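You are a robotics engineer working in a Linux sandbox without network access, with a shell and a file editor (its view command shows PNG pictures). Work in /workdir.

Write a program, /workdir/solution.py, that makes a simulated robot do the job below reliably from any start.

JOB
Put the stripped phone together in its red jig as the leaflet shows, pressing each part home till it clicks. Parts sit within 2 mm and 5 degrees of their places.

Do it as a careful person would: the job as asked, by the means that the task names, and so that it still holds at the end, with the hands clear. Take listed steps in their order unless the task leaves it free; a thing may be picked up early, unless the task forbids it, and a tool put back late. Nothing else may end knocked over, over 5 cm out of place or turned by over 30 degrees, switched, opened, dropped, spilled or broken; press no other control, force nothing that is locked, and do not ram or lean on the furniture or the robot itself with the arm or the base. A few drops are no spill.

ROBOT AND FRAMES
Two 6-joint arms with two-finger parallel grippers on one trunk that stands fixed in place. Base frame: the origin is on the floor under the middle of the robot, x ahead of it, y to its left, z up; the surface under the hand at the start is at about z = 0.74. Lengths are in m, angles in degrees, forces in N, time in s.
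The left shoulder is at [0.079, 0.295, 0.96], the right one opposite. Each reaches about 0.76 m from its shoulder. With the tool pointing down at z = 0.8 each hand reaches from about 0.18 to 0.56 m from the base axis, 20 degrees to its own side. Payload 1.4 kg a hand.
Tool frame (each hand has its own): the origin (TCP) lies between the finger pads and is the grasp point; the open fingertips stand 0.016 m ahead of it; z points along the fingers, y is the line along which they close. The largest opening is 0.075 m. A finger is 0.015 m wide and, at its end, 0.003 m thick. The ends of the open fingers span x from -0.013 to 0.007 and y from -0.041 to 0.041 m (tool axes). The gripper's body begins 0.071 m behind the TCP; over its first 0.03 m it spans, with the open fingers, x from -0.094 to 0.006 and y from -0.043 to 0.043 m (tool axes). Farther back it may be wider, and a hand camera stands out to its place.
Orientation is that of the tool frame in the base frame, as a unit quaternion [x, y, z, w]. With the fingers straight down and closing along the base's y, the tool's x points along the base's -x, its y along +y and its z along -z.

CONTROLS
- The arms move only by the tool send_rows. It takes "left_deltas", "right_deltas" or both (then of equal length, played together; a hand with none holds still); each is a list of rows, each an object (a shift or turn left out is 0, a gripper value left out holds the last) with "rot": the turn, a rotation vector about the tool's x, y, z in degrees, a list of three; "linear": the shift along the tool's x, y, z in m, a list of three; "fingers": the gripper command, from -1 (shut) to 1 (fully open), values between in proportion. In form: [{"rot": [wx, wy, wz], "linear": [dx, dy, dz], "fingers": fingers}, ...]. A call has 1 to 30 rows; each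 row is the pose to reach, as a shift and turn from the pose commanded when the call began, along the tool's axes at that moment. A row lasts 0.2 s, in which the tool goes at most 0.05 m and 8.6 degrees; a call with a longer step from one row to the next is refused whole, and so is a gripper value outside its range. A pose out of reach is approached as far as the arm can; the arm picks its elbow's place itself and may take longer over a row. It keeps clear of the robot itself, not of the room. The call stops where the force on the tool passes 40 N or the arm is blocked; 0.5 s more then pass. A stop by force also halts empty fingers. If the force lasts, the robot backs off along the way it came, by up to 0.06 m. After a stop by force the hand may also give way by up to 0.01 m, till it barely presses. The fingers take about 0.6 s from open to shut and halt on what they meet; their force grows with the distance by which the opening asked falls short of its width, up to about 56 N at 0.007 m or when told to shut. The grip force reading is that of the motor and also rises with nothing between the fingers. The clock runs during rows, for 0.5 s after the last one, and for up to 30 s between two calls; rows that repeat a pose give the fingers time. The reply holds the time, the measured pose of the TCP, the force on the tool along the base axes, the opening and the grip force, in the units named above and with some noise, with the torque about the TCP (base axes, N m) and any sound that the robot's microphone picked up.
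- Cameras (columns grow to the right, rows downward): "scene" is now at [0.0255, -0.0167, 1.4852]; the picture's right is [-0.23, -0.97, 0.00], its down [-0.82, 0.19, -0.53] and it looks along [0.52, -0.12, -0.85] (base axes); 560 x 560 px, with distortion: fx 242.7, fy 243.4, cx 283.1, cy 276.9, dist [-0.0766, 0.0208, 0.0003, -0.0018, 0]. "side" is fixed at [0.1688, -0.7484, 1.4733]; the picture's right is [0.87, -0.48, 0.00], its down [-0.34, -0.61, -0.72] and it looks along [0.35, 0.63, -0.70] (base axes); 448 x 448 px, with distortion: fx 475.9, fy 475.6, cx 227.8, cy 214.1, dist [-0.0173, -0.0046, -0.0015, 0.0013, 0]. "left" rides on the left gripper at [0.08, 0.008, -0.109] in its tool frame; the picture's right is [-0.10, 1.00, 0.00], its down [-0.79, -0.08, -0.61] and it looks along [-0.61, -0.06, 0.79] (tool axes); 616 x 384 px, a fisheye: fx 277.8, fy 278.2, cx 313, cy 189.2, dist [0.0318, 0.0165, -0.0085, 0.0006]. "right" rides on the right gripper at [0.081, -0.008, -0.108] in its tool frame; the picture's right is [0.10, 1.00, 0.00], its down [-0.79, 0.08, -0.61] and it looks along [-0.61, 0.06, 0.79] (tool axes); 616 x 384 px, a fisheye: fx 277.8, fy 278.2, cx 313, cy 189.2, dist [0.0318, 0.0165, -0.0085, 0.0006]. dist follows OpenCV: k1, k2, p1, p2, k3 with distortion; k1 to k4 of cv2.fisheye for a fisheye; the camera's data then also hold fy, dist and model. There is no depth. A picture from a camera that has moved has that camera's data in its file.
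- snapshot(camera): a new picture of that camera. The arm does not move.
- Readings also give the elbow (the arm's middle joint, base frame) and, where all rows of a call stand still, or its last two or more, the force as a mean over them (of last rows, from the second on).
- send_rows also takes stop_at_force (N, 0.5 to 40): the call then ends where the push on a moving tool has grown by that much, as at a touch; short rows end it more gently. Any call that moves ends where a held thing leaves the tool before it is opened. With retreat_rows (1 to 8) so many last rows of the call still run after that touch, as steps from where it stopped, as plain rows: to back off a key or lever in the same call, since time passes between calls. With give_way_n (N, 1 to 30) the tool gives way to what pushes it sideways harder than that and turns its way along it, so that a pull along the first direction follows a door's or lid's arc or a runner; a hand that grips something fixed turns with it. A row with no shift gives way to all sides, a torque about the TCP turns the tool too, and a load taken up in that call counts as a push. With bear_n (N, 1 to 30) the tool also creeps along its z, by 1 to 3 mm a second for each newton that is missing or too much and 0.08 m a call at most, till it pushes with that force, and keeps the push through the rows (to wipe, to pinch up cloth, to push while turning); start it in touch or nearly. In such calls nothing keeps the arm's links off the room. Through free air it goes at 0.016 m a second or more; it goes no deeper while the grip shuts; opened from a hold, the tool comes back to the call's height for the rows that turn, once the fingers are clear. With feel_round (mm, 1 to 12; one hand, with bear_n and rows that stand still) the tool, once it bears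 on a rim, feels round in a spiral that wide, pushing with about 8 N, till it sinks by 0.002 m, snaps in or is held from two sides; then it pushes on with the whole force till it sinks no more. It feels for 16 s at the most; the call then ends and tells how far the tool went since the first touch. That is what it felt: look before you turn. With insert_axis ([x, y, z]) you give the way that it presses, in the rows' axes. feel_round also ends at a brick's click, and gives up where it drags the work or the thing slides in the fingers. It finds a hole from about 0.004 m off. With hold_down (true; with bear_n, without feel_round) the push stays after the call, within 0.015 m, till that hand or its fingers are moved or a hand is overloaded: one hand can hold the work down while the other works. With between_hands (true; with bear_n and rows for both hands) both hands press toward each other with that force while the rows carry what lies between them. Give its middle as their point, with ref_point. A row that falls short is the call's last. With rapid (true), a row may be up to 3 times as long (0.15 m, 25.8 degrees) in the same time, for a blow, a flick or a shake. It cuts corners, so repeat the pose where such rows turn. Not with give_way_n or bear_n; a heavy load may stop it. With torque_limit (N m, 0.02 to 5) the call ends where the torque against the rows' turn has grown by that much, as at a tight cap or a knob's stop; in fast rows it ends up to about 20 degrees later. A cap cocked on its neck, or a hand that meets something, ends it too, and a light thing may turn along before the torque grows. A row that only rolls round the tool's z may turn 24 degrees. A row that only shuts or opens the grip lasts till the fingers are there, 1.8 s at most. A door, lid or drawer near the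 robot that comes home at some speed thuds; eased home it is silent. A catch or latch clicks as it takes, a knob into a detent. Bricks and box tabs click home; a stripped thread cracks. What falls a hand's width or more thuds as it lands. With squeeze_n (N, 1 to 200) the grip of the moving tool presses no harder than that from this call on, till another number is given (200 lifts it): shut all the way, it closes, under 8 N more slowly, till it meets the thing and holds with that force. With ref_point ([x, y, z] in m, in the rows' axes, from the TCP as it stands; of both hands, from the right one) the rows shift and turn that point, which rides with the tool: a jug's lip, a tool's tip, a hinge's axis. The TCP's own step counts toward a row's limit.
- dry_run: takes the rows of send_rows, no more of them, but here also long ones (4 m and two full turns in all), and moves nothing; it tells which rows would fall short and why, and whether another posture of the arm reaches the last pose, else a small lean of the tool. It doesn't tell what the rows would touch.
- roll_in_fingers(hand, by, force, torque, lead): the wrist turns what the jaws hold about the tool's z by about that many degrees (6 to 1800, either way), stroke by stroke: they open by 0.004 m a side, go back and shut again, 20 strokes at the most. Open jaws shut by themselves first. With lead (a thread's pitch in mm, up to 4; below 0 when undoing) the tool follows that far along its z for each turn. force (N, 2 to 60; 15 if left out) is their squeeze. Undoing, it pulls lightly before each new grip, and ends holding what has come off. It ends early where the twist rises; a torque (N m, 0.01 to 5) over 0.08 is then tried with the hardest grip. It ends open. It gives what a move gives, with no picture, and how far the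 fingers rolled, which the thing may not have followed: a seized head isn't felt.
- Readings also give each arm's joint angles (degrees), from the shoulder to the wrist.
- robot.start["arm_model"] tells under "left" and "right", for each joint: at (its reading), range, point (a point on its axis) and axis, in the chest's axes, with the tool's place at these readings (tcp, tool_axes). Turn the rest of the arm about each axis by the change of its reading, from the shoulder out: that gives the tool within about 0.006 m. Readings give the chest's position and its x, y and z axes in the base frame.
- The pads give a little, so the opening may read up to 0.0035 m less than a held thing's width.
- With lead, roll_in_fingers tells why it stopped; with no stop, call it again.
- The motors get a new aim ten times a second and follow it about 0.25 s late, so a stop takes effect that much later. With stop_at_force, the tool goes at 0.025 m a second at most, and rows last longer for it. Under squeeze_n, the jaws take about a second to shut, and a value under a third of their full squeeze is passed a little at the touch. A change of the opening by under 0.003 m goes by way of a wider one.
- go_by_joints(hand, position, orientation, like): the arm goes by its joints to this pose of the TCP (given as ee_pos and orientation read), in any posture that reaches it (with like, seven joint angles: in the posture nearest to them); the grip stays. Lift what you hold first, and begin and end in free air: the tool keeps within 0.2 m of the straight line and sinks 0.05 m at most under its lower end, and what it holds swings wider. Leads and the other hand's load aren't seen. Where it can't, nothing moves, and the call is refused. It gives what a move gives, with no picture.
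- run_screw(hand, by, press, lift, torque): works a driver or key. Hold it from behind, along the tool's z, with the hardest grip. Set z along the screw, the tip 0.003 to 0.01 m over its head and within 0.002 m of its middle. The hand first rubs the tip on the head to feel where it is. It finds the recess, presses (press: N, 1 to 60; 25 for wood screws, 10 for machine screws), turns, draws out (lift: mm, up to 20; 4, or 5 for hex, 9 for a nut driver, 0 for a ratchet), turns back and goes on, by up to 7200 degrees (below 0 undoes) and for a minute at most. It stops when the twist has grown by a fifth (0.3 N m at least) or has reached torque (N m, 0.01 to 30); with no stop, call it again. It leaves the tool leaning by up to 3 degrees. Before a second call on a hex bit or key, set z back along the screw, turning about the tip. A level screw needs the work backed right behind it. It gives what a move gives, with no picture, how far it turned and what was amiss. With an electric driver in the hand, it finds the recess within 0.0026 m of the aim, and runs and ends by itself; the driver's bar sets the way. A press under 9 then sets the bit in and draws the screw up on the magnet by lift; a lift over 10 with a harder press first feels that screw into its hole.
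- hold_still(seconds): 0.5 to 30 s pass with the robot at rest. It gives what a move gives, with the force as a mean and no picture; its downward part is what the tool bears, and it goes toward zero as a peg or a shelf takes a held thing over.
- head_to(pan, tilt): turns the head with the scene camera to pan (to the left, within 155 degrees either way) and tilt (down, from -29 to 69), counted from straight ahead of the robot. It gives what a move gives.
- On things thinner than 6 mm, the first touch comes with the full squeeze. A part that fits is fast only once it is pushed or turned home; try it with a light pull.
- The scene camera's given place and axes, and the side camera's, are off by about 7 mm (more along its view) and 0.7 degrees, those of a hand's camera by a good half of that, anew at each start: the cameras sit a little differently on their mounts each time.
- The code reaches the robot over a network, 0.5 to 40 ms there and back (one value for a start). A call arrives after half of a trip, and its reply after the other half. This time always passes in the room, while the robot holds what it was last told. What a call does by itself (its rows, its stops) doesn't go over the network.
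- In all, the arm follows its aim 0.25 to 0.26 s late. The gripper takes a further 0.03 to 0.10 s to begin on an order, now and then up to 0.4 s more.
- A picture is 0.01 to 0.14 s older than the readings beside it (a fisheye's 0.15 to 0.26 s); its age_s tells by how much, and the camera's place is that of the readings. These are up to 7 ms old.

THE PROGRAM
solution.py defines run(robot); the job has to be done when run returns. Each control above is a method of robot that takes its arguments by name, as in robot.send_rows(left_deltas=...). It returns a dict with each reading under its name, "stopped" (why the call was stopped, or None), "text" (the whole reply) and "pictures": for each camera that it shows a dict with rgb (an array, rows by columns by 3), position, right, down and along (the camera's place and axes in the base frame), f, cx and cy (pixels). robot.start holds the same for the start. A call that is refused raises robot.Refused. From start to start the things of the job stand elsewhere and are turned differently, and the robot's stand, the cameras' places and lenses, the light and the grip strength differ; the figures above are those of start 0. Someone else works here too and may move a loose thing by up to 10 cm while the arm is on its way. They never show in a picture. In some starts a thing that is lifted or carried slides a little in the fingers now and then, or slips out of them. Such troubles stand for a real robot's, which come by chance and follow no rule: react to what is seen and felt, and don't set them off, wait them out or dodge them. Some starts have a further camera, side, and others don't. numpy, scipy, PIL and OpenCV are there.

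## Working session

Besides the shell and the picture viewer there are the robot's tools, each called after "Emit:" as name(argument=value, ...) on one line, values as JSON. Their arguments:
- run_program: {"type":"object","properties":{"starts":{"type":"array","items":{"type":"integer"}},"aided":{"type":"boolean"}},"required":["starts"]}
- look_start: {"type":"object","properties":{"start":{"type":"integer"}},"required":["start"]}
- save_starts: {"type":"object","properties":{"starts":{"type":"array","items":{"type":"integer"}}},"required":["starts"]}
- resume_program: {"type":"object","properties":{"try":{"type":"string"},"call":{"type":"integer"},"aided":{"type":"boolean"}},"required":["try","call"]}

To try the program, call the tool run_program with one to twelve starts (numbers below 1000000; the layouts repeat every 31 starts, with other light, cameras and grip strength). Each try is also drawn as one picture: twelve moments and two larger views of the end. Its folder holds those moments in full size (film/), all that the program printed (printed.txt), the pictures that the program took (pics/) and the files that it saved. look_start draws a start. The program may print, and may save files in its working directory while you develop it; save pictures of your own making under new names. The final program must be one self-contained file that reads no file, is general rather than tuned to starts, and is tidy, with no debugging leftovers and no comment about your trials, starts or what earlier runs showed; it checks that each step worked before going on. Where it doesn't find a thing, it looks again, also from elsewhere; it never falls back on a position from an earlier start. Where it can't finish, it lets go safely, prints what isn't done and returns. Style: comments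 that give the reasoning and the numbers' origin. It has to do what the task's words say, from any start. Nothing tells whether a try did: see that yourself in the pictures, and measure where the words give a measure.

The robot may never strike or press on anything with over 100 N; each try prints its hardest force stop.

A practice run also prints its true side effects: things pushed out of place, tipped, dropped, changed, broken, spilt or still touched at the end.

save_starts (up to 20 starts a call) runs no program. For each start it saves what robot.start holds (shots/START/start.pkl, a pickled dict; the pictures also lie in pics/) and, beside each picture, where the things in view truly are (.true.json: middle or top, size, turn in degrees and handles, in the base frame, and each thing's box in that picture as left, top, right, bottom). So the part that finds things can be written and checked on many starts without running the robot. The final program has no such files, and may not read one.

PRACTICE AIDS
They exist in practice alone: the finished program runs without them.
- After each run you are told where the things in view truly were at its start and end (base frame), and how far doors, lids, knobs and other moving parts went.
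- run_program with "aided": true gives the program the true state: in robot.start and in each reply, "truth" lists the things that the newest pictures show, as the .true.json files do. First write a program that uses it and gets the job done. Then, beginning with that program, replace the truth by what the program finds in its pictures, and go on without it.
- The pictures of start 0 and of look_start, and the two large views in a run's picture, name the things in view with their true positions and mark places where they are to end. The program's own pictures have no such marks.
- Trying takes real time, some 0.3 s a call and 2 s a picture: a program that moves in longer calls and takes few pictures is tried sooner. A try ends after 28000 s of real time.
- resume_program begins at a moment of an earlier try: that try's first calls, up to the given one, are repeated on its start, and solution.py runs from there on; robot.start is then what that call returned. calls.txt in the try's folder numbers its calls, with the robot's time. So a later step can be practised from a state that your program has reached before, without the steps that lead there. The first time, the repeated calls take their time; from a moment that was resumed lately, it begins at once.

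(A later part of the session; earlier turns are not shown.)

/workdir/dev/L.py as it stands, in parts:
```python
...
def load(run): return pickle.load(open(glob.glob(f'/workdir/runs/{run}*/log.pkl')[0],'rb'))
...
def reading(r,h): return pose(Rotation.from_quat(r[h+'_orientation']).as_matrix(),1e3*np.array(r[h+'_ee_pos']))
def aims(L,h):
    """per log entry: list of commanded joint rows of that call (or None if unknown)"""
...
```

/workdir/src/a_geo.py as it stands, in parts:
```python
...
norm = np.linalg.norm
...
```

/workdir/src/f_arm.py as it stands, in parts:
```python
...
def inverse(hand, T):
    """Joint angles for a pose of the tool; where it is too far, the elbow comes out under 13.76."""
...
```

```bash
cd /workdir; grep -v "look \|seat miss\|pick miss" runs/016_start7/printed.txt | cut -c1-150 | head -230
```

```text
   survey jig [ 533. -135.] -88.76712328767123 0.7668304777517421
   survey small rest [529.64 143.15] -92.14285714285714 0.6418792273700772
   survey large rest [ 475.17 -402.49] -83.57142857142857 0.6625501145838589
===== macro camera 16
   Grip(90, 0, 0) Grip(180, 0, 0)
   locate macro camera 0.37 [-4.95 -1.12 -1.34] [0.07 0.08 0.93]
   closed 8.1 35.4 [-2.05 -0.83 -2.45  0.19 -0.02 -0.11]
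   locate macro camera 0.18 [-12.46 -13.37 -19.82] [0.37 0.38 3.51]
   closed 0.0 17.5 [-0.92  1.95 -2.54 -0.26 -0.25  0.13]
   in hand [ 2.21 -2.93 -0.01 -0.03  0.01 -0.61] [0.37 0.21 0.2  0.99 0.99 1.76] 0.0
   in hand [ 0.81  0.6   0.    0.15 -0.05 -1.33] [0.2  0.14 0.2  0.98 1.   1.47] 0.0
   seen miss [ 0.4  -0.21  3.23 -0.08 -0.11  0.16]
      TRUTH [ -74.5 -174.3] yaw 178.0 tilt 0 [0. 5.]
   opened [ 1.32  0.34  3.42 -0.17 -0.02  0.16]
   locate macro camera 0.32 [  0.51   0.1  -15.1 ] [0.15 0.13 1.49]
      TRUTH [ -74.5 -174.3] yaw 178.0 tilt 0 [0. 5.]
   touch [ 0.22  1.86  3.53 -0.28 -0.    0.04] [ 0.6 -0.6  2.5]
   press 6 [-0.25  2.36  4.99 -0.35  0.08  0.04] [-0.7  0.1  6.8]
   press 10 [ 0.05  2.46  6.34 -0.35  0.25  0.2 ] [-2.1 -0.7 11.7]
   press 14 [-1.    3.14  7.4  -0.18  0.42  0.19] [-1. -1. 15.]
   press 18 [-1.19  3.62  9.03 -0.34  0.58  0.27] [-1.6 -1.5 18.8]
   locate macro camera 0.34 [ 1.09  0.26 -9.13] [0.15 0.12 1.47]
      TRUTH [ -74.5 -174.3] yaw 178.0 tilt 0 [0. 5.]
SNAP False
===== main camera 47
   Grip(90, 0, 0) Grip(180, 0, 0)
   locate main camera 0.56 [-0.21 -0.21  0.85] [0.05 0.08 0.82]
   closed 11.4 20.2 [ 0.64 -1.18 -0.07 -0.08  0.01  0.2 ]
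   locate main camera 0.15 [  2.59  -0.19 -17.78] [0.36 0.29 2.63]
   closed 0.0 7.6 [-1.53  2.26 -1.71 -0.3  -0.27  0.08]
   in hand [ 2.86 -0.39  0.02  0.16  0.07  1.05] [0.24 0.14 0.2  0.97 0.98 1.34] 0.0
   in hand [ 0.88  0.36  0.04  0.34 -0.11 -1.34] [0.26 0.11 0.2  0.96 0.99 1.2 ] 0.0
   seen miss [ 0.37 -0.33  1.7  -0.12 -0.2   0.1 ]
      TRUTH [ -49.8 -175.2] yaw 180.0 tilt 30 [ 0. 10.]
   opened [ 2.1  -3.93  2.05 -0.93 -0.34  0.02]
   locate main camera 0.37 [  2.34  -0.53 -13.  ] [0.17 0.14 1.33]
      TRUTH [ -49.8 -175.2] yaw 180.0 tilt 30 [ 0. 10.]
   touch [ 0.03  1.08  3.62 -0.17 -0.02  0.16] [-1.  -1.1  2.5]
   press 6 [-0.16  1.39  5.2  -0.17 -0.02  0.  ] [-2.  -1.9  7.6]
   press 10 [-0.73  1.87  6.56 -0.17  0.15 -0.  ] [-3.2 -2.2 12. ]
   press 14 [-1.51  1.77  7.77 -0.    0.15 -0.  ] [ 2.4  2.1 15.6]
   press 18 [-1.6   2.27  8.83 -0.08  0.23 -0.01] [ 0.2  0.3 18.2]
   locate main camera 0.38 [ 0.47 -0.63 12.82] [0.16 0.15 1.47]
      TRUTH [ -49.8 -175.2] yaw 180.0 tilt 30 [ 0. 10.]
SNAP False
===== main board 80
   Grip(0, 0, 0) Grip(90, 8, 0)
   locate main board 0.63 [-0.07  0.44 -0.4 ] [0.07 0.03 0.14]
   closed 33.4 16.4 [ 0.06 -2.65  1.12  0.04 -0.17 -0.09]
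   locate main board 0.25 [ 3.34 -4.95 -4.34] [0.1  0.13 0.41]
   closed 27.5 0.3 [-0.53  1.55 -1.4  -0.3   0.04  0.06]
   in hand [-0.13 -2.64  0.12  0.58 -0.84  1.4 ] [0.07 0.2  0.19 0.55 0.73 0.38] 0.0
   in hand [-0.79  0.43 -0.05 -0.61 -0.22  0.41] [0.07 0.17 0.19 0.37 0.57 0.31] 0.0
   seen miss [ 1.16 -2.19  0.51 -0.31  0.01  0.05]
      TRUTH [ -66.8 -201.9] yaw -100.0 tilt 2 [4. 9.]
   opened [-2.   -2.44  3.18 -0.29  0.57  0.29]
   locate main board 0.35 [ 0.49 -1.26  0.5 ] [0.07 0.11 0.24]
      TRUTH [ -66.8 -201.9] yaw -100.0 tilt 2 [4. 9.]
   touch [ 0.45  0.6   2.38  0.19 -0.11  0.16] [3.8 1.8 3.6]
   press 6 [ 1.19  0.29  3.93  0.44 -0.    0.37] [-1.2  0.4  5.4]
   press 10 [1.83 0.07 5.48 0.68 0.11 0.45] [-3.  -0.8  9.2]
   press 14 [2.16 0.64 6.88 0.9  0.23 0.31] [-1.8 -1.1 14.3]
   press 18 [2.   0.63 7.88 1.13 0.12 0.28] [ 1.7  0.7 18.5]
   locate main board 0.36 [ 0.44 -1.36  0.51] [0.07 0.11 0.24]
      TRUTH [ -66.8 -201.9] yaw -100.0 tilt 2 [4. 9.]
SNAP False
===== copper shield 111
   Grip(90, 24, 0) Grip(180, 8, 0)
   locate copper shield 0.8 [-0.   -1.12 -0.04] [0.06 0.13 0.37]
   closed 17.4 16.4 [ 0.29  0.85 -0.03 -0.03 -0.04  0.16]
   locate copper shield 0.08 [-4.35 10.76  8.48] [0.13 0.26 0.82]
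   closed 9.9 0.0 [-1.42  0.09 -0.97  0.42 -0.43 -0.11]
   in hand [ 4.76  1.46 -0.03  0.28  0.33 -1.94] [0.35 0.25 0.2  0.95 0.94 1.28] 0.1
   in hand [-3.38  3.82  0.05  0.05  0.35 -3.95] [0.3  0.16 0.2  0.92 0.92 1.02] 0.1
   seen miss [ 0.37 -0.43  2.04 -0.1  -0.08  0.17]
      TRUTH [ -92.1 -123.7] yaw 170.0 tilt 0 [0. 2.]
   opened [ 1.25 -0.04  0.54 -0.27 -0.07  0.1 ]
   locate copper shield 0.1 [-5.12 -4.8  -0.11] [0.23 0.36 1.42]
      TRUTH [ -92.1 -123.7] yaw 170.0 tilt 0 [0. 2.]
   touch [ 0.67  2.25  4.47 -0.3   0.39 -0.01] [-3.3 -1.   2.4]
   press 6 [ 0.4   2.14  5.99 -0.14  0.71 -0.11] [2.9 2.6 8.3]
   press 10 [ 0.66  2.81  7.55 -0.06  1.3  -0.06] [-1.  -0.2  9.9]
   press 14 [ 0.06  3.17  8.8   0.1   1.64 -0.17] [ 2.4  0.7 16.8]
   press 18 [ 1.09  3.4  10.33  0.43  2.47 -0.14] [ 1.5  1.6 17.8]
   locate copper shield 0.1 [-4.94  3.31 -4.97] [0.22 0.21 1.06]
      TRUTH [ -92.1 -123.7] yaw 170.0 tilt 0 [0. 2.]
SNAP False
===== loudspeaker 144
   Grip(90, 16, 0) Grip(90, 4, 0)
   locate loudspeaker 0.64 [ 1.78  2.78 -1.04] [0.03 0.1  0.29]
   closed 17.2 16.9 [ 2.29 -1.1   1.89  0.28  0.34  0.12]
   locate loudspeaker 0.63 [ 4.43  5.27 -3.58] [0.03 0.07 0.26]
   closed 17.1 16.9 [-0.41  0.28 -0.59  0.48 -0.34 -0.09]
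   in hand [-0.02 -1.27  0.04 -0.96 -0.06 -0.71] [0.06 0.15 0.19 0.47 0.77 0.55] 17.0
   in hand [ 0.01 -0.07  0.08 -0.05  0.12  0.1 ] [0.06 0.15 0.19 0.47 0.77 0.54] 17.0
   seen miss [-0.8   0.66  3.87  0.4   0.04  0.05]
      TRUTH [0.7 0.4] yaw -90.0 tilt 1 [14. 18.]
   opened [-0.04  0.67  4.1   0.39 -0.08  0.28]
   locate loudspeaker 0.67 [-0.04  1.41 -0.05] [0.03 0.07 0.25]
      TRUTH [1.7 0.4] yaw -90.0 tilt 0 [12. 16.]
   [169 send_rows] ['heard: snap']
   touch [ 0.35 -0.2   0.19  0.03  0.06  0.02] [0.8 0.1 3. ]
   press 6 [ 0.41  0.08  1.07  0.14  0.06 -0.1 ] [5.4 0.7 8.4]
   press 10 [ 1.12 -0.26  2.55  0.49  0.17 -0.13] [-3.1 -0.9 11.5]
   press 14 [ 1.38 -0.48  3.61  0.6   0.18 -0.25] [ 1.4  1.2 15. ]
   press 18 [ 1.58 -0.64  5.06  1.07  0.06 -0.17] [ 2.4 -0.2 19.4]
   locate loudspeaker 0.64 [-0.15  0.74  0.29] [0.03 0.07 0.26]
      TRUTH [0.7 0.4] yaw -90.0 tilt 0 [10. 15.]
SNAP False
===== charging board 177
   Grip(0, 4, 0) Grip(90, 0, 0)
   locate charging board 0.56 [ 0.51  0.91 -0.87] [0.09 0.04 0.34]
   closed 18.700000000000003 16.0 [ 0.01 -1.14  2.03  0.18  0.05 -0.  ]
   locate charging board 0.48 [ 1.22  0.8  -0.99] [0.05 0.08 0.35]
   closed 17.0 16.5 [-0.8   0.2  -0.63 -0.08 -0.18  0.14]
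   in hand [-0.39 -0.85 -0.01  0.39 -0.18  0.09] [0.11 0.15 0.2  0.82 0.94 0.83] 17.0
   in hand [ 0.04  0.03 -0.02 -0.22 -0.13 -0.33] [0.11 0.15 0.2  0.86 0.94 0.78] 17.0
   seen miss [-0.47  0.2   1.5   0.03  0.24  0.1 ]
      TRUTH [0.8 0.5] yaw -90.0 tilt 1 [11. 15.]
   opened [-0.3  -0.14  2.11 -0.08  0.36  0.1 ]
   locate charging board 0.5 [-0.17  0.97  0.2 ] [0.07 0.1  0.53]
      TRUTH [0.8 0.5] yaw -90.0 tilt 0 [12. 14.]
   [199 send_rows] ['heard: snap']
   touch [-0.53 -0.04  0.96  0.05 -0.17  0.1 ] [ 3.8 -1.1  3.9]
   press 6 [-0.33 -0.37  2.12  0.28 -0.17  0.09] [-4.2 -1.3  6.7]
   press 10 [-0.42 -0.39  3.5   0.51 -0.17  0.08] [-0.4 -0.4 11.1]
   press 14 [ 0.07 -0.55  4.78  0.75 -0.28  0.08] [-2.8 -1.5 14.4]
   press 18 [-0.13 -0.58  5.87  0.99 -0.39  0.07] [-0.4 -0.7 18.4]
   locate charging board 0.44 [-0.11  0.12  0.08] [0.07 0.11 0.59]
      TRUTH [0.8 0.5] yaw -90.0 tilt 0 [10. 13.]
SNAP False
===== vibration motor 207
   Grip(90, 0, 0) Grip(90, 0, 0)
   locate vibration motor 0.63 [-0.07  0.38  0.21] [0.06 0.09 2.94]
   closed 8.8 20.9 [-0.38 -0.19  0.73 -0.06 -0.02 -0.18]
   locate vibration motor 0.48 [ 3.12  2.68 -0.51] [0.07 0.08 2.83]
   closed 8.6 36.0 [ 0.21  0.57 -0.43  0.52 -0.23 -0.03]
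   in hand [-0.06 -1.31  0.    0.13  0.16  0.  ] [0.13 0.15 0.2  0.87 0.96 1.92] 8.6
   in hand [ 0.07 -0.03  0.01  0.29 -0.02  0.01] [0.13 0.15 0.2  0.85 0.96 1.91] 8.6
   seen miss [ 0.08  0.22  3.31  0.12 -0.04  0.01]
      TRUTH [1.7 0.3] yaw -91.0 tilt 0 [14. 17.]
   opened [ 1.44 -0.5   4.13 -0.    0.08 -0.11]
   locate vibration motor 0.48 [-0.3   0.62  0.16] [0.08 0.08 3.01]
      TRUTH [0.7 0.3] yaw -90.0 tilt 0 [12. 15.]
   [232 send_rows] ['heard: snap']
   touch [-0.23 -0.16  0.25  0.11  0.12  0.05] [-4.5 -1.3  2.3]
   press 6 [-1.   -0.28  1.34  0.22  0.12 -0.07] [2.  0.6 7.6]
   press 10 [-0.51 -0.61  2.69  0.57  0.13 -0.08] [-4.1 -1.2 11.1]
   press 14 [-0.79 -0.46  3.51  1.03  0.24 -0.21] [ 2.4  1.  16.9]
   press 18 [-0.38 -0.7   4.54  1.38  0.36 -0.23] [-0.2 -0.6 19.8]
   locate vibration motor 0.41 [-0.65 -0.42  1.17] [0.09 0.09 3.23]
      TRUTH [ 0.7 -0.7] yaw -91.0 tilt 0 [10. 14.]
SNAP False
===== battery 240
Grip(0, -8, 0)
   locate battery 0.84 [ 1.33 -1.26 -0.01] [0.04 0.02 0.05]
   closed 47.4 16.6 [-0.66  0.45  0.73 -0.01  0.06 -0.04]
   in hand [ 1.19  0.16 -0.17 -0.39 -0.7   0.  ] [0.05 0.03 0.12 0.29 0.14 0.06] 47.4
   in hand [ 0.03  0.05 -0.06 -0.1  -0.07 -0.03] [0.04 0.03 0.11 0.29 0.13 0.06] 47.4
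   seen miss [ 0.28  0.48  3.6  -0.05  0.1   0.08]
      TRUTH [2.1 0. ] yaw -90.0 tilt 1 [15. 21.]
   opened [ 0.38  0.34  3.62 -0.15 -0.15 -0.07]
   locate battery 0.86 [ 1.98  0.39 -0.04] [0.03 0.02 0.05]
      TRUTH [2.1 0. ] yaw -90.0 tilt 0 [12. 16.]
   [254 send_rows] ['heard: snap']
   touch [ 0.08  0.19 -0.76  0.   -0.2   0.2 ] [0.3 0.1 3.3]
   press 6 [ 0.   -0.15  0.91  0.08 -0.61  0.19] [0.9 0.  6.3]
   press 10 [-0.51 -0.88  2.3   0.25 -0.77  0.2 ] [ 3.   0.1 11.5]
   press 14 [-0.62 -1.81  4.16  0.41 -1.11  0.27] [ 0.9 -0.1 17. ]
   press 18 [-1.39 -2.25  5.28  0.74 -1.26  0.29] [ 0.2 -0.3 19.3]
   [260 send_rows] ['heard: pop']
   locate battery 0.87 [-1.49 -0.68 -0.52] [0.03 0.03 0.06]
      TRUTH [ 0.1 -1. ] yaw -90.0 tilt 0 [12. 16.]
SNAP False
===== flex strip 262
Grip(0, -8, 0)
   locate flex strip 0.61 [ 1.12 -0.28  0.14] [0.1  0.03 0.08]
   closed 7.3 34.3 [-0.29 -0.07  0.34  0.07  0.15  0.02]
   in hand [ 0.87  0.19  0.   -0.21 -0.58 -0.01] [0.12 0.12 0.2  0.97 0.78 0.22] 7.3
   in hand [-0.05  0.    0.01  0.04 -0.15 -0.01] [0.14 0.13 0.2  0.99 0.81 0.28] 7.3
   seen miss [ 0.09  0.18  3.81 -0.05  0.27  0.08]
      TRUTH [ 2.  -0.8] yaw -90.0 tilt 1 [18. 22.]
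   opened [ 0.33  1.67  4.23  0.18  0.35 -0.19]
   locate flex strip 0.63 [-0.39  0.11 -0.04] [0.08 0.03 0.08]
      TRUTH [ 2.  -0.8] yaw -90.0 tilt 0 [14. 17.]
   [277 send_rows] ['heard: snap, snap']
   touch [ 1.28  0.78 -0.53 -0.09 -0.01 -0.21] [0.1 0.4 1.2]
   press 6 [ 0.46  0.25  0.82  0.07 -0.34 -0.05] [-0.8  0.   6.2]
   press 10 [-0.09 -0.69  2.31  0.23 -0.67 -0.05] [ 1.  -0.7 11.3]
   press 14 [-0.6  -1.33  3.58  0.48 -0.92  0.04] [ 1.5 -0.7 14.7]
   press 18 [-1.23 -2.37  5.69  0.56 -1.16  0.03] [ 2.   0.2 19.3]
   locate flex strip 0.64 [-3.04  0.16  0.05] [0.06 0.02 0.06]
      TRUTH [0.  0.2] yaw -90.0 tilt 0 [13. 15.]
   locate flex strip 0.56 [-0.97  0.12 -0.18] [0.05 0.02 0.06]
      TRUTH [0.  0.2] yaw -90.0 tilt 0 [13. 15.]
   touch [-1.14 -0.36  0.51  0.04 -0.24  0.1 ] [ 1.6 -1.3  4.3]
   press 6 [-2.08 -0.9   2.08  0.04 -0.58  0.17] [-0.9 -1.3  6.8]
   press 10 [-2.4  -1.44  3.38  0.29 -0.98  0.17] [-0.2 -0.6 11.5]
   press 14 [-2.96 -2.18  4.45  0.53 -1.23  0.34] [-1.   0.1 15.4]
   press 18 [-3.51 -2.51  5.43  0.7  -1.39  0.26] [ 0.7 -0.2 19.8]
   locate flex strip 0.56 [-0.9   0.1  -0.22] [0.03 0.02 0.05]
      TRUTH [0.  0.2] yaw -90.0 tilt 0 [13. 15.]
   locate flex strip 0.59 [ 1.35  0.07 -0.31] [0.15 0.03 0.09]
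      TRUTH [0.  0.2] yaw -90.0 tilt 0 [13. 15.]
   touch [-0.34  0.95  0.17  0.2  -0.1  -0.04] [ 2.1 -0.6  5.8]
   press 6 [-0.98  0.02  1.63  0.36 -0.42  0.04] [-0.5 -0.5  8.6]
   press 10 [-1.73 -0.83  3.26  0.54 -0.75 -0.05] [ 0.6 -0.4 12. ]
   press 14 [-2.45 -1.77  4.69  0.79 -0.98 -0.04] [-0.3 -0.9 16.2]
   press 18 [-2.76 -2.11  6.1   0.96 -1.31 -0.04] [ 1.1  0.7 19.2]
   locate flex strip 0.63 [ 1.47  0.13 -0.23] [0.12 0.03 0.07]
      TRUTH [0.  0.2] yaw -90.0 tilt 0 [13. 15.]
SNAP False
===== board cover 307
   Grip(90, 16, 0) Grip(180, 4, 0)
   locate board cover 0.78 [ 0.87  1.16 -0.12] [0.02 0.07 0.06]
   closed 36.1 17.3 [3.64 0.17 3.06 0.08 0.24 0.03]
   locate board cover 0.81 [-3.33  4.25 -0.05] [0.05 0.02 0.09]
   closed 54.9 16.9 [ 0.19  0.8  -0.37  0.38 -0.2  -0.15]
   in hand [0.93 0.02 0.22 0.18 0.37 0.18] [0.12 0.04 0.15 0.32 0.26 0.26] 54.9
   [324 send_rows] ['heard: snap']
   in hand [-0.2  -0.02 -0.21  0.34  0.81 -0.45] [0.11 0.04 0.15 0.24 0.21 0.16] 54.9
   seen miss [-0.03  0.01  0.85 -0.03  0.1   0.11]
      TRUTH [-0.8  0. ] yaw -90.0 tilt 0 [10. 17.]
   opened [ 0.97 -0.37  2.26 -0.03 -0.23 -0.21]
   locate board cover 0.77 [-0.48  0.48 -0.23] [0.06 0.03 0.12]
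      TRUTH [-0.8  0. ] yaw -90.0 tilt 0 [10. 17.]
   touch [ 0.4  -0.13  0.3   0.07  0.43  0.21] [-3.2 -1.6  2.3]
   press 6 [0.93 0.05 1.91 0.25 0.76 0.36] [-4.3 -1.4  6.5]
   press 10 [ 0.64 -0.17  3.07  0.5   1.18  0.41] [ 1.3  0.5 11.7]
   press 14 [0.36 0.3  4.3  0.59 1.59 0.48] [-0.7  0.6 14.4]
```

```bash
cd /workdir; grep -v "seat miss" runs/016_start7/printed.txt | cut -c1-150 | sed -n '1,22p'; echo ...; grep -A45 "===== inner frame" runs/016_start7/printed.txt | cut -c1-150; grep -n "heard\|=====\|closed" runs/016_start11/printed.txt | cut -c1-120
```

```text
   survey jig [ 533. -135.] -88.76712328767123 0.7668304777517421
   survey small rest [529.64 143.15] -92.14285714285714 0.6418792273700772
   survey large rest [ 475.17 -402.49] -83.57142857142857 0.6625501145838589
   look right ['large rest'] innov [-10.68   9.17   1.16]
   look right ['large rest'] innov [-2.93  0.76  0.6 ]
   look right ['jig', 'large rest'] innov [ 1.89 -1.72  1.02]
   look right ['jig', 'large rest'] innov [-1.67  4.78 -0.76]
   look left ['small rest'] innov [ 0.42  3.39 -0.06]
   look left ['small rest'] innov [ 1.47  0.15 -0.4 ]
===== macro camera 16
   Grip(90, 0, 0) Grip(180, 0, 0)
   look left ['small rest'] innov [ 2.63  5.75 -0.25]
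   locate macro camera 0.37 [-4.95 -1.12 -1.34] [0.07 0.08 0.93]
   pick miss [-0.41  0.2   0.12 -0.02  0.22 -0.11] [-0.3 -0.3  1.1]
   closed 8.1 35.4 [-2.05 -0.83 -2.45  0.19 -0.02 -0.11]
   look right ['jig'] innov [ 0.14 -0.91  0.71]
   locate macro camera 0.18 [-12.46 -13.37 -19.82] [0.37 0.38 3.51]
   pick miss [-0.32  1.28 -2.4  -0.11 -0.04  0.13] [-0.1 -0.8  5.7]
   closed 0.0 17.5 [-0.92  1.95 -2.54 -0.26 -0.25  0.13]
   look right ['jig'] innov [ 0.74 -2.64 -2.08]
   in hand [ 2.21 -2.93 -0.01 -0.03  0.01 -0.61] [0.37 0.21 0.2  0.99 0.99 1.76] 0.0
   look right ['jig'] innov [-0.37 -0.22 -0.02]
...
===== inner frame 342
Grip(180, -4, 10)
   look right ['large rest'] innov [0.89 6.02 0.51]
   locate inner frame 0.8 [ 1.03  0.64 -0.08] [0.03 0.01 0.02]
   pick miss [-0.75  0.67  0.43 -0.18  0.17  0.23] [-0.8 -1.1  1.3]
   closed 61.3 17.4 [-0.82  0.47  0.04 -0.09  0.09  0.24]
   look right ['jig'] innov [ 0.84 -0.45 -0.62]
   in hand [ 0.11  0.11  0.96 -0.27  0.44  0.74] [0.01 0.01 0.02 0.09 0.03 0.01] 61.3
   seat miss [ 0.33  2.46  5.82  0.45  0.21 -0.11] [ 2.6 -0.2  3.5]
   seat miss [-0.35 -0.29  2.08 -0.2   0.06  0.03] [-1.2 -0.4  1.7]
   look right ['jig'] innov [-0.23 -0.36  0.09]
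   in hand [-0.02  0.01 -0.    0.08  0.06 -0.02] [0.01 0.01 0.03 0.09 0.03 0.01] 61.3
   seen miss [ 0.03 -0.52  2.19 -0.23 -0.1   0.07]
      TRUTH [-1.  0.] yaw -90.0 tilt 0 [12. 19.]
   opened [ 0.42 -0.72  2.1  -0.23 -0.09  0.07]
   look right ['jig'] innov [0.56 0.02 0.69]
   locate inner frame 0.8 [ 0.99 -0.48  0.06] [0.02 0.01 0.01]
      TRUTH [-1.  0.] yaw -90.0 tilt 0 [12. 18.]
   touch [-1.11  0.52  0.3  -0.11  0.15  0.17] [2.4 1.3 3.8]
   press 6 [-2.07  1.71  1.89 -0.1   0.32  0.48] [-3.  -2.9  6.7]
   press 10 [-2.67  1.62  3.46  0.14  0.41  0.57] [ 3.3  3.  13.3]
   press 14 [-3.22  2.01  4.58  0.23  0.66  0.65] [ 0.6 -1.3 14.4]
   press 18 [-3.5   2.22  5.87  0.22  0.67  0.81] [ 0.8 -0.1 19. ]
   look right ['jig'] innov [-1.17  8.43 -0.15]
   locate inner frame 0.69 [-7.5  -0.65 -0.54] [0.03 0.03 0.05]
      TRUTH [0. 0.] yaw -89.0 tilt 1 [21. 31.]
   look right ['jig', 'large rest'] innov [-0.41 -3.01 -0.83]
   locate inner frame 0.35 [-1.01  2.11 -0.43] [0.12 0.11 0.15]
      TRUTH [59. -1.] yaw -89.0 tilt 1 [21. 31.]
   touch [-0.18  1.01  1.86 -0.13  0.17  0.12] [-2.1 -1.   2.5]
   press 6 [-0.64  0.94  3.16 -0.05  0.09  0.21] [-1.8 -0.4  6.7]
   press 10 [-1.1   1.15  4.42 -0.05  0.1   0.37] [-0.6  0.7 11.7]
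   press 14 [-1.66  1.07  5.59 -0.05  0.1   0.37] [ 1.6 -0.1 15.7]
   press 18 [-1.91  1.56  6.85  0.11  0.27  0.36] [ 0.5 -0.2 18.1]
   look right ['jig', 'large rest'] innov [-0.01 -0.15  0.18]
   locate inner frame 0.41 [-0.45  1.98 -0.27] [0.1  0.05 0.07]
      TRUTH [58.  2.] yaw -91.0 tilt 5 [ 5. 23.]
   [376 send_rows] ['heard: pop']
   look right ['large rest'] innov [3.44 4.76 0.37]
   locate inner frame 0.33 [-4.24 -1.46 -1.69] [0.19 0.19 0.27]
      TRUTH [  95. -153.] yaw -68.0 tilt 0 [0. 6.]
   [380 send_rows] ['stops so far: 1, the hardest at 50 N', 'stopped in row 25 (right hand): the force on the tool passed its limit at 50 N (the readi
real time 1026 {'go_by_joints': (2, 3), 'snapshot': (77, 136), 'send_rows': (301, 805)} clock 869.5
Traceback (most recent call last):
10:===== macro camera 17
15:   closed 7.8 38.6 [ 0.16 -0.19  0.67  0.08  0.16  0.13]
19:   closed 0.0 25.6 [-1.2   1.02 -1.12  0.19 -0.32  0.13]
40:===== main camera 46
45:   closed 11.5 22.6 [-0.53 -1.26  0.96 -0.01  0.27  0.05]
49:   closed 0.0 3.0 [-0.68 -0.56  0.04  0.4  -0.19  0.22]
70:===== main board 76
75:   closed 35.3 15.7 [-0.96 -1.55 -1.16  0.18  0.26  0.13]
79:   closed 35.3 15.8 [-0.18  1.15  0.31  0.23  0.2   0.37]
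104:===== copper shield 108
110:   closed 19.5 16.4 [-0.87 -0.01  0.87  0.08  0.03  0.1 ]
114:   closed 11.1 0.6 [-0.7  -0.38 -0.15  0.27 -0.03  0.21]
135:===== loudspeaker 139
140:   closed 16.299999999999997 15.7 [-0.43 -0.    1.33 -0.09  0.06  0.09]
144:   closed 0.0 40.7 [ 0.01 -0.96  1.85  0.39 -0.22  0.03]
166:===== charging board 169
172:   closed 17.3 16.1 [-1.05  0.21 -0.88 -0.06 -0.12 -0.02]
176:   closed 11.1 2.2 [-0.25 -1.48  1.57  0.32 -0.43  0.09]
199:===== vibration motor 200
204:   closed 8.7 35.6 [ 0.09 -0.53 -0.38  0.05  0.06  0.31]
209:   closed 0.0 40.3 [-0.12 -0.47  1.35  0.13  0.01  0.13]
230:===== battery 229
235:   closed 46.800000000000004 15.3 [ 0.42  0.78  0.49 -0.2  -0.06 -0.09]
251:   [246 send_rows] ['heard: snap']
253:   [247 send_rows] ['heard: pop']
258:===== flex strip 250
263:   closed 6.7 27.6 [ 0.99  0.74  0.29 -0.01 -0.15  0.1 ]
277:   [266 send_rows] ['heard: snap']
279:   [267 send_rows] ['heard: pop']
284:===== board cover 270
291:   closed 54.4 16.1 [-1.89  1.79 -0.94 -0.4  -0.13  0.2 ]
297:   closed 56.099999999999994 15.7 [-0.4  -0.02 -0.36  0.2  -0.34 -0.28]
322:===== inner frame 308
328:   closed 61.199999999999996 15.5 [ 1.01  1.13  0.1  -0.17 -0.21 -0.06]
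406:===== back panel 388
411:   closed 61.0 15.5 [ 0.63  2.29 -0.78 -0.2  -0.22 -0.09]
438:===== lens bezel 416
443:   closed 28.8 15.6 [-1.23 -0.26  0.59 -0.12 -0.07 -0.03]
447:   closed 16.7 0.5 [ 0.1   0.1   0.62  0.31 -0.45  0.1 ]
```

```bash
cd /workdir; cat > /tmp/t.py <<'E'
exec(open('/workdir/dev/L.py').read())
for run in ('016_start7','016_start11'):
  L=load(run)
  for h in ('left','right'):
    A=aims(L,h); X=[]
    for i,((t,r,c),(a,rows)) in enumerate(zip(L,A)):
        if a is None or not rows or c[0]!='send_rows': continue
        q=inverse(h,reading(r,h))
        if len(rows)>=9 and norm(rows[-1]-rows[-2])<1e-6 and abs((rows[-2]-rows[-3])-(rows[-3]-rows[-4])).max()<1e-3 and norm(rows[-2]-rows[-3])>.1: X.append(a-q)
        if h=='left' and c[1].get('squeeze_n'): print('   close',i,q-inverse(h,reading(L[i-1][1],h)),'lag before',A[i-1][0]-inverse(h,reading(L[i-1][1],h)))
    print(run,h,len(X),'lag',np.median(X,0),'sd',np.std(X,0))
E
python3 /tmp/t.py
```

```text
   close 20 [ 0.   -0.04 -0.57  0.3   0.1  -0.01] lag before [ 0.23  0.43  0.96 -0.81  0.45  0.38]
   close 51 [-0.07 -0.07  0.19 -0.16  0.11  0.04] lag before [ 0.43  0.68  0.61 -0.6   0.72  0.4 ]
   close 85 [-0.07  0.04  0.25  0.12  0.04 -0.06] lag before [ 0.25  1.32 -0.69  0.52  0.4   0.42]
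   close 115 [-0.06 -0.2   0.5  -0.42 -0.07 -0.04] lag before [ 0.18  0.91  0.15 -0.28  0.45  0.12]
   close 148 [-0.05  0.03  0.31 -0.12  0.06  0.17] lag before [ 0.27  0.89 -0.   -0.12  0.23  0.45]
   close 182 [-0.05 -0.15  0.63 -0.49 -0.   -0.21] lag before [ 0.28  0.65  0.42 -0.44  0.43  0.25]
   close 211 [-0.1   0.02 -0.04  0.04 -0.11 -0.1 ] lag before [ 0.2   0.71  0.21 -0.09  0.43  0.46]
   close 311 [-0.06 -0.1   0.86 -0.55  0.06  0.04] lag before [ 0.2   1.3  -0.97  0.51  0.4   0.4 ]
016_start7 left 21 lag [ 0.27  0.91  0.21 -0.21  0.44  0.4 ] sd [0.07 0.37 0.5  0.38 0.21 0.1 ]
016_start7 right 113 lag [ 0.26  0.78  0.35 -0.18  0.49  0.4 ] sd [0.09 0.3  0.46 0.33 0.23 0.14]
   close 21 [-0.08  0.12 -0.09  0.08  0.04  0.14] lag before [ 0.15  0.89  0.09 -0.19  0.4   0.51]
   close 50 [-0.05  0.09 -0.13  0.16  0.02  0.06] lag before [ 0.36  0.55  0.47 -0.35  0.51  0.68]
   close 80 [-0.15 -0.01 -0.03  0.04  0.01 -0.03] lag before [ 0.28  0.45  1.06 -1.02  0.33  0.48]
   close 114 [ 0.02  0.08 -0.08 -0.1   0.04  0.02] lag before [ 0.4   0.69  0.41 -0.46  0.47  0.5 ]
   close 144 [ 0.    0.03  0.   -0.06  0.16  0.17] lag before [ 0.35  0.84 -0.08  0.04  0.61  0.62]
   close 174 [-0.1  -0.    0.01 -0.08 -0.14  0.01] lag before [ 0.15  0.73  0.45 -0.43  0.31  0.47]
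   close 204 [-0.09 -0.13  0.2  -0.18 -0.    0.03] lag before [ 0.24  0.65  0.44 -0.54  0.31  0.26]
   close 277 [-0.06 -0.01  0.01 -0.36  0.07 -0.06] lag before [ 0.4   0.84  0.49 -0.51  0.33  0.35]
   close 420 [-0.06  0.06 -0.07  0.01  0.   -0.06] lag before [ 0.33  0.62  0.62 -0.39  0.48  0.5 ]
016_start11 left 27 lag [ 0.32  0.89  0.45 -0.43  0.37  0.49] sd [0.12 0.67 0.51 0.6  0.48 0.16]
016_start11 right 143 lag [ 0.22  0.96  0.31 -0.35  0.41  0.39] sd [0.09 0.36 0.4  0.43 0.25 0.16]
```

```bash
cd /workdir; ls; ls src dev runs; wc -l src/*.py dev/*.py
```

```text
dev
pics
runs
shots
solution.py
src
start0
tr.py
dev:
L.py
b1.py
b2.py
base0.py
base1.py
e1.py
e2.py
e3.py
e4.py
e5.py
e6.py
f1.py
f2.py
j1.py
j2.py
k2.py
kin.py
kinfit.py
lay.py
mont.py
p1.py
p2.py
p3.py
p4.py
p5.py
p6.py
p7.py
p8.py
p9.py
r1.py
reach.py
show.py
t1.py
t2.py
t3.py
vis.py
wrap.py

runs:
003_start4
004_start0
005_start0
006_start0
007_start0
008_start4
009_start0
010_start0
010_start7
011_start0
012_start0
013_start0
014_start0
015_start0
015_start7
016_start11
016_start7

src:
a_geo.py
b_view.py
c_fingers.py
d_things.py
e_plate.py
f_arm.py
g_hand.py
h_job.py
    83 src/a_geo.py
   232 src/b_view.py
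    52 src/c_fingers.py
    96 src/d_things.py
    76 src/e_plate.py
   114 src/f_arm.py
   187 src/g_hand.py
   155 src/h_job.py
    44 dev/L.py
    36 dev/b1.py
    26 dev/b2.py
    38 dev/base0.py
    77 dev/base1.py
    27 dev/e1.py
    20 dev/e2.py
    17 dev/e3.py
    39 dev/e4.py
    16 dev/e5.py
    20 dev/e6.py
    54 dev/f1.py
    19 dev/f2.py
    13 dev/j1.py
    63 dev/j2.py
    29 dev/k2.py
    40 dev/kin.py
    10 dev/kinfit.py
    23 dev/lay.py
    13 dev/mont.py
     8 dev/p1.py
    19 dev/p2.py
    37 dev/p3.py
    32 dev/p4.py
    63 dev/p5.py
    14 dev/p6.py
    23 dev/p7.py
    13 dev/p8.py
    18 dev/p9.py
    34 dev/r1.py
    21 dev/reach.py
    13 dev/show.py
     8 dev/t1.py
    15 dev/t2.py
    16 dev/t3.py
    62 dev/vis.py
    33 dev/wrap.py
  2048 total
```

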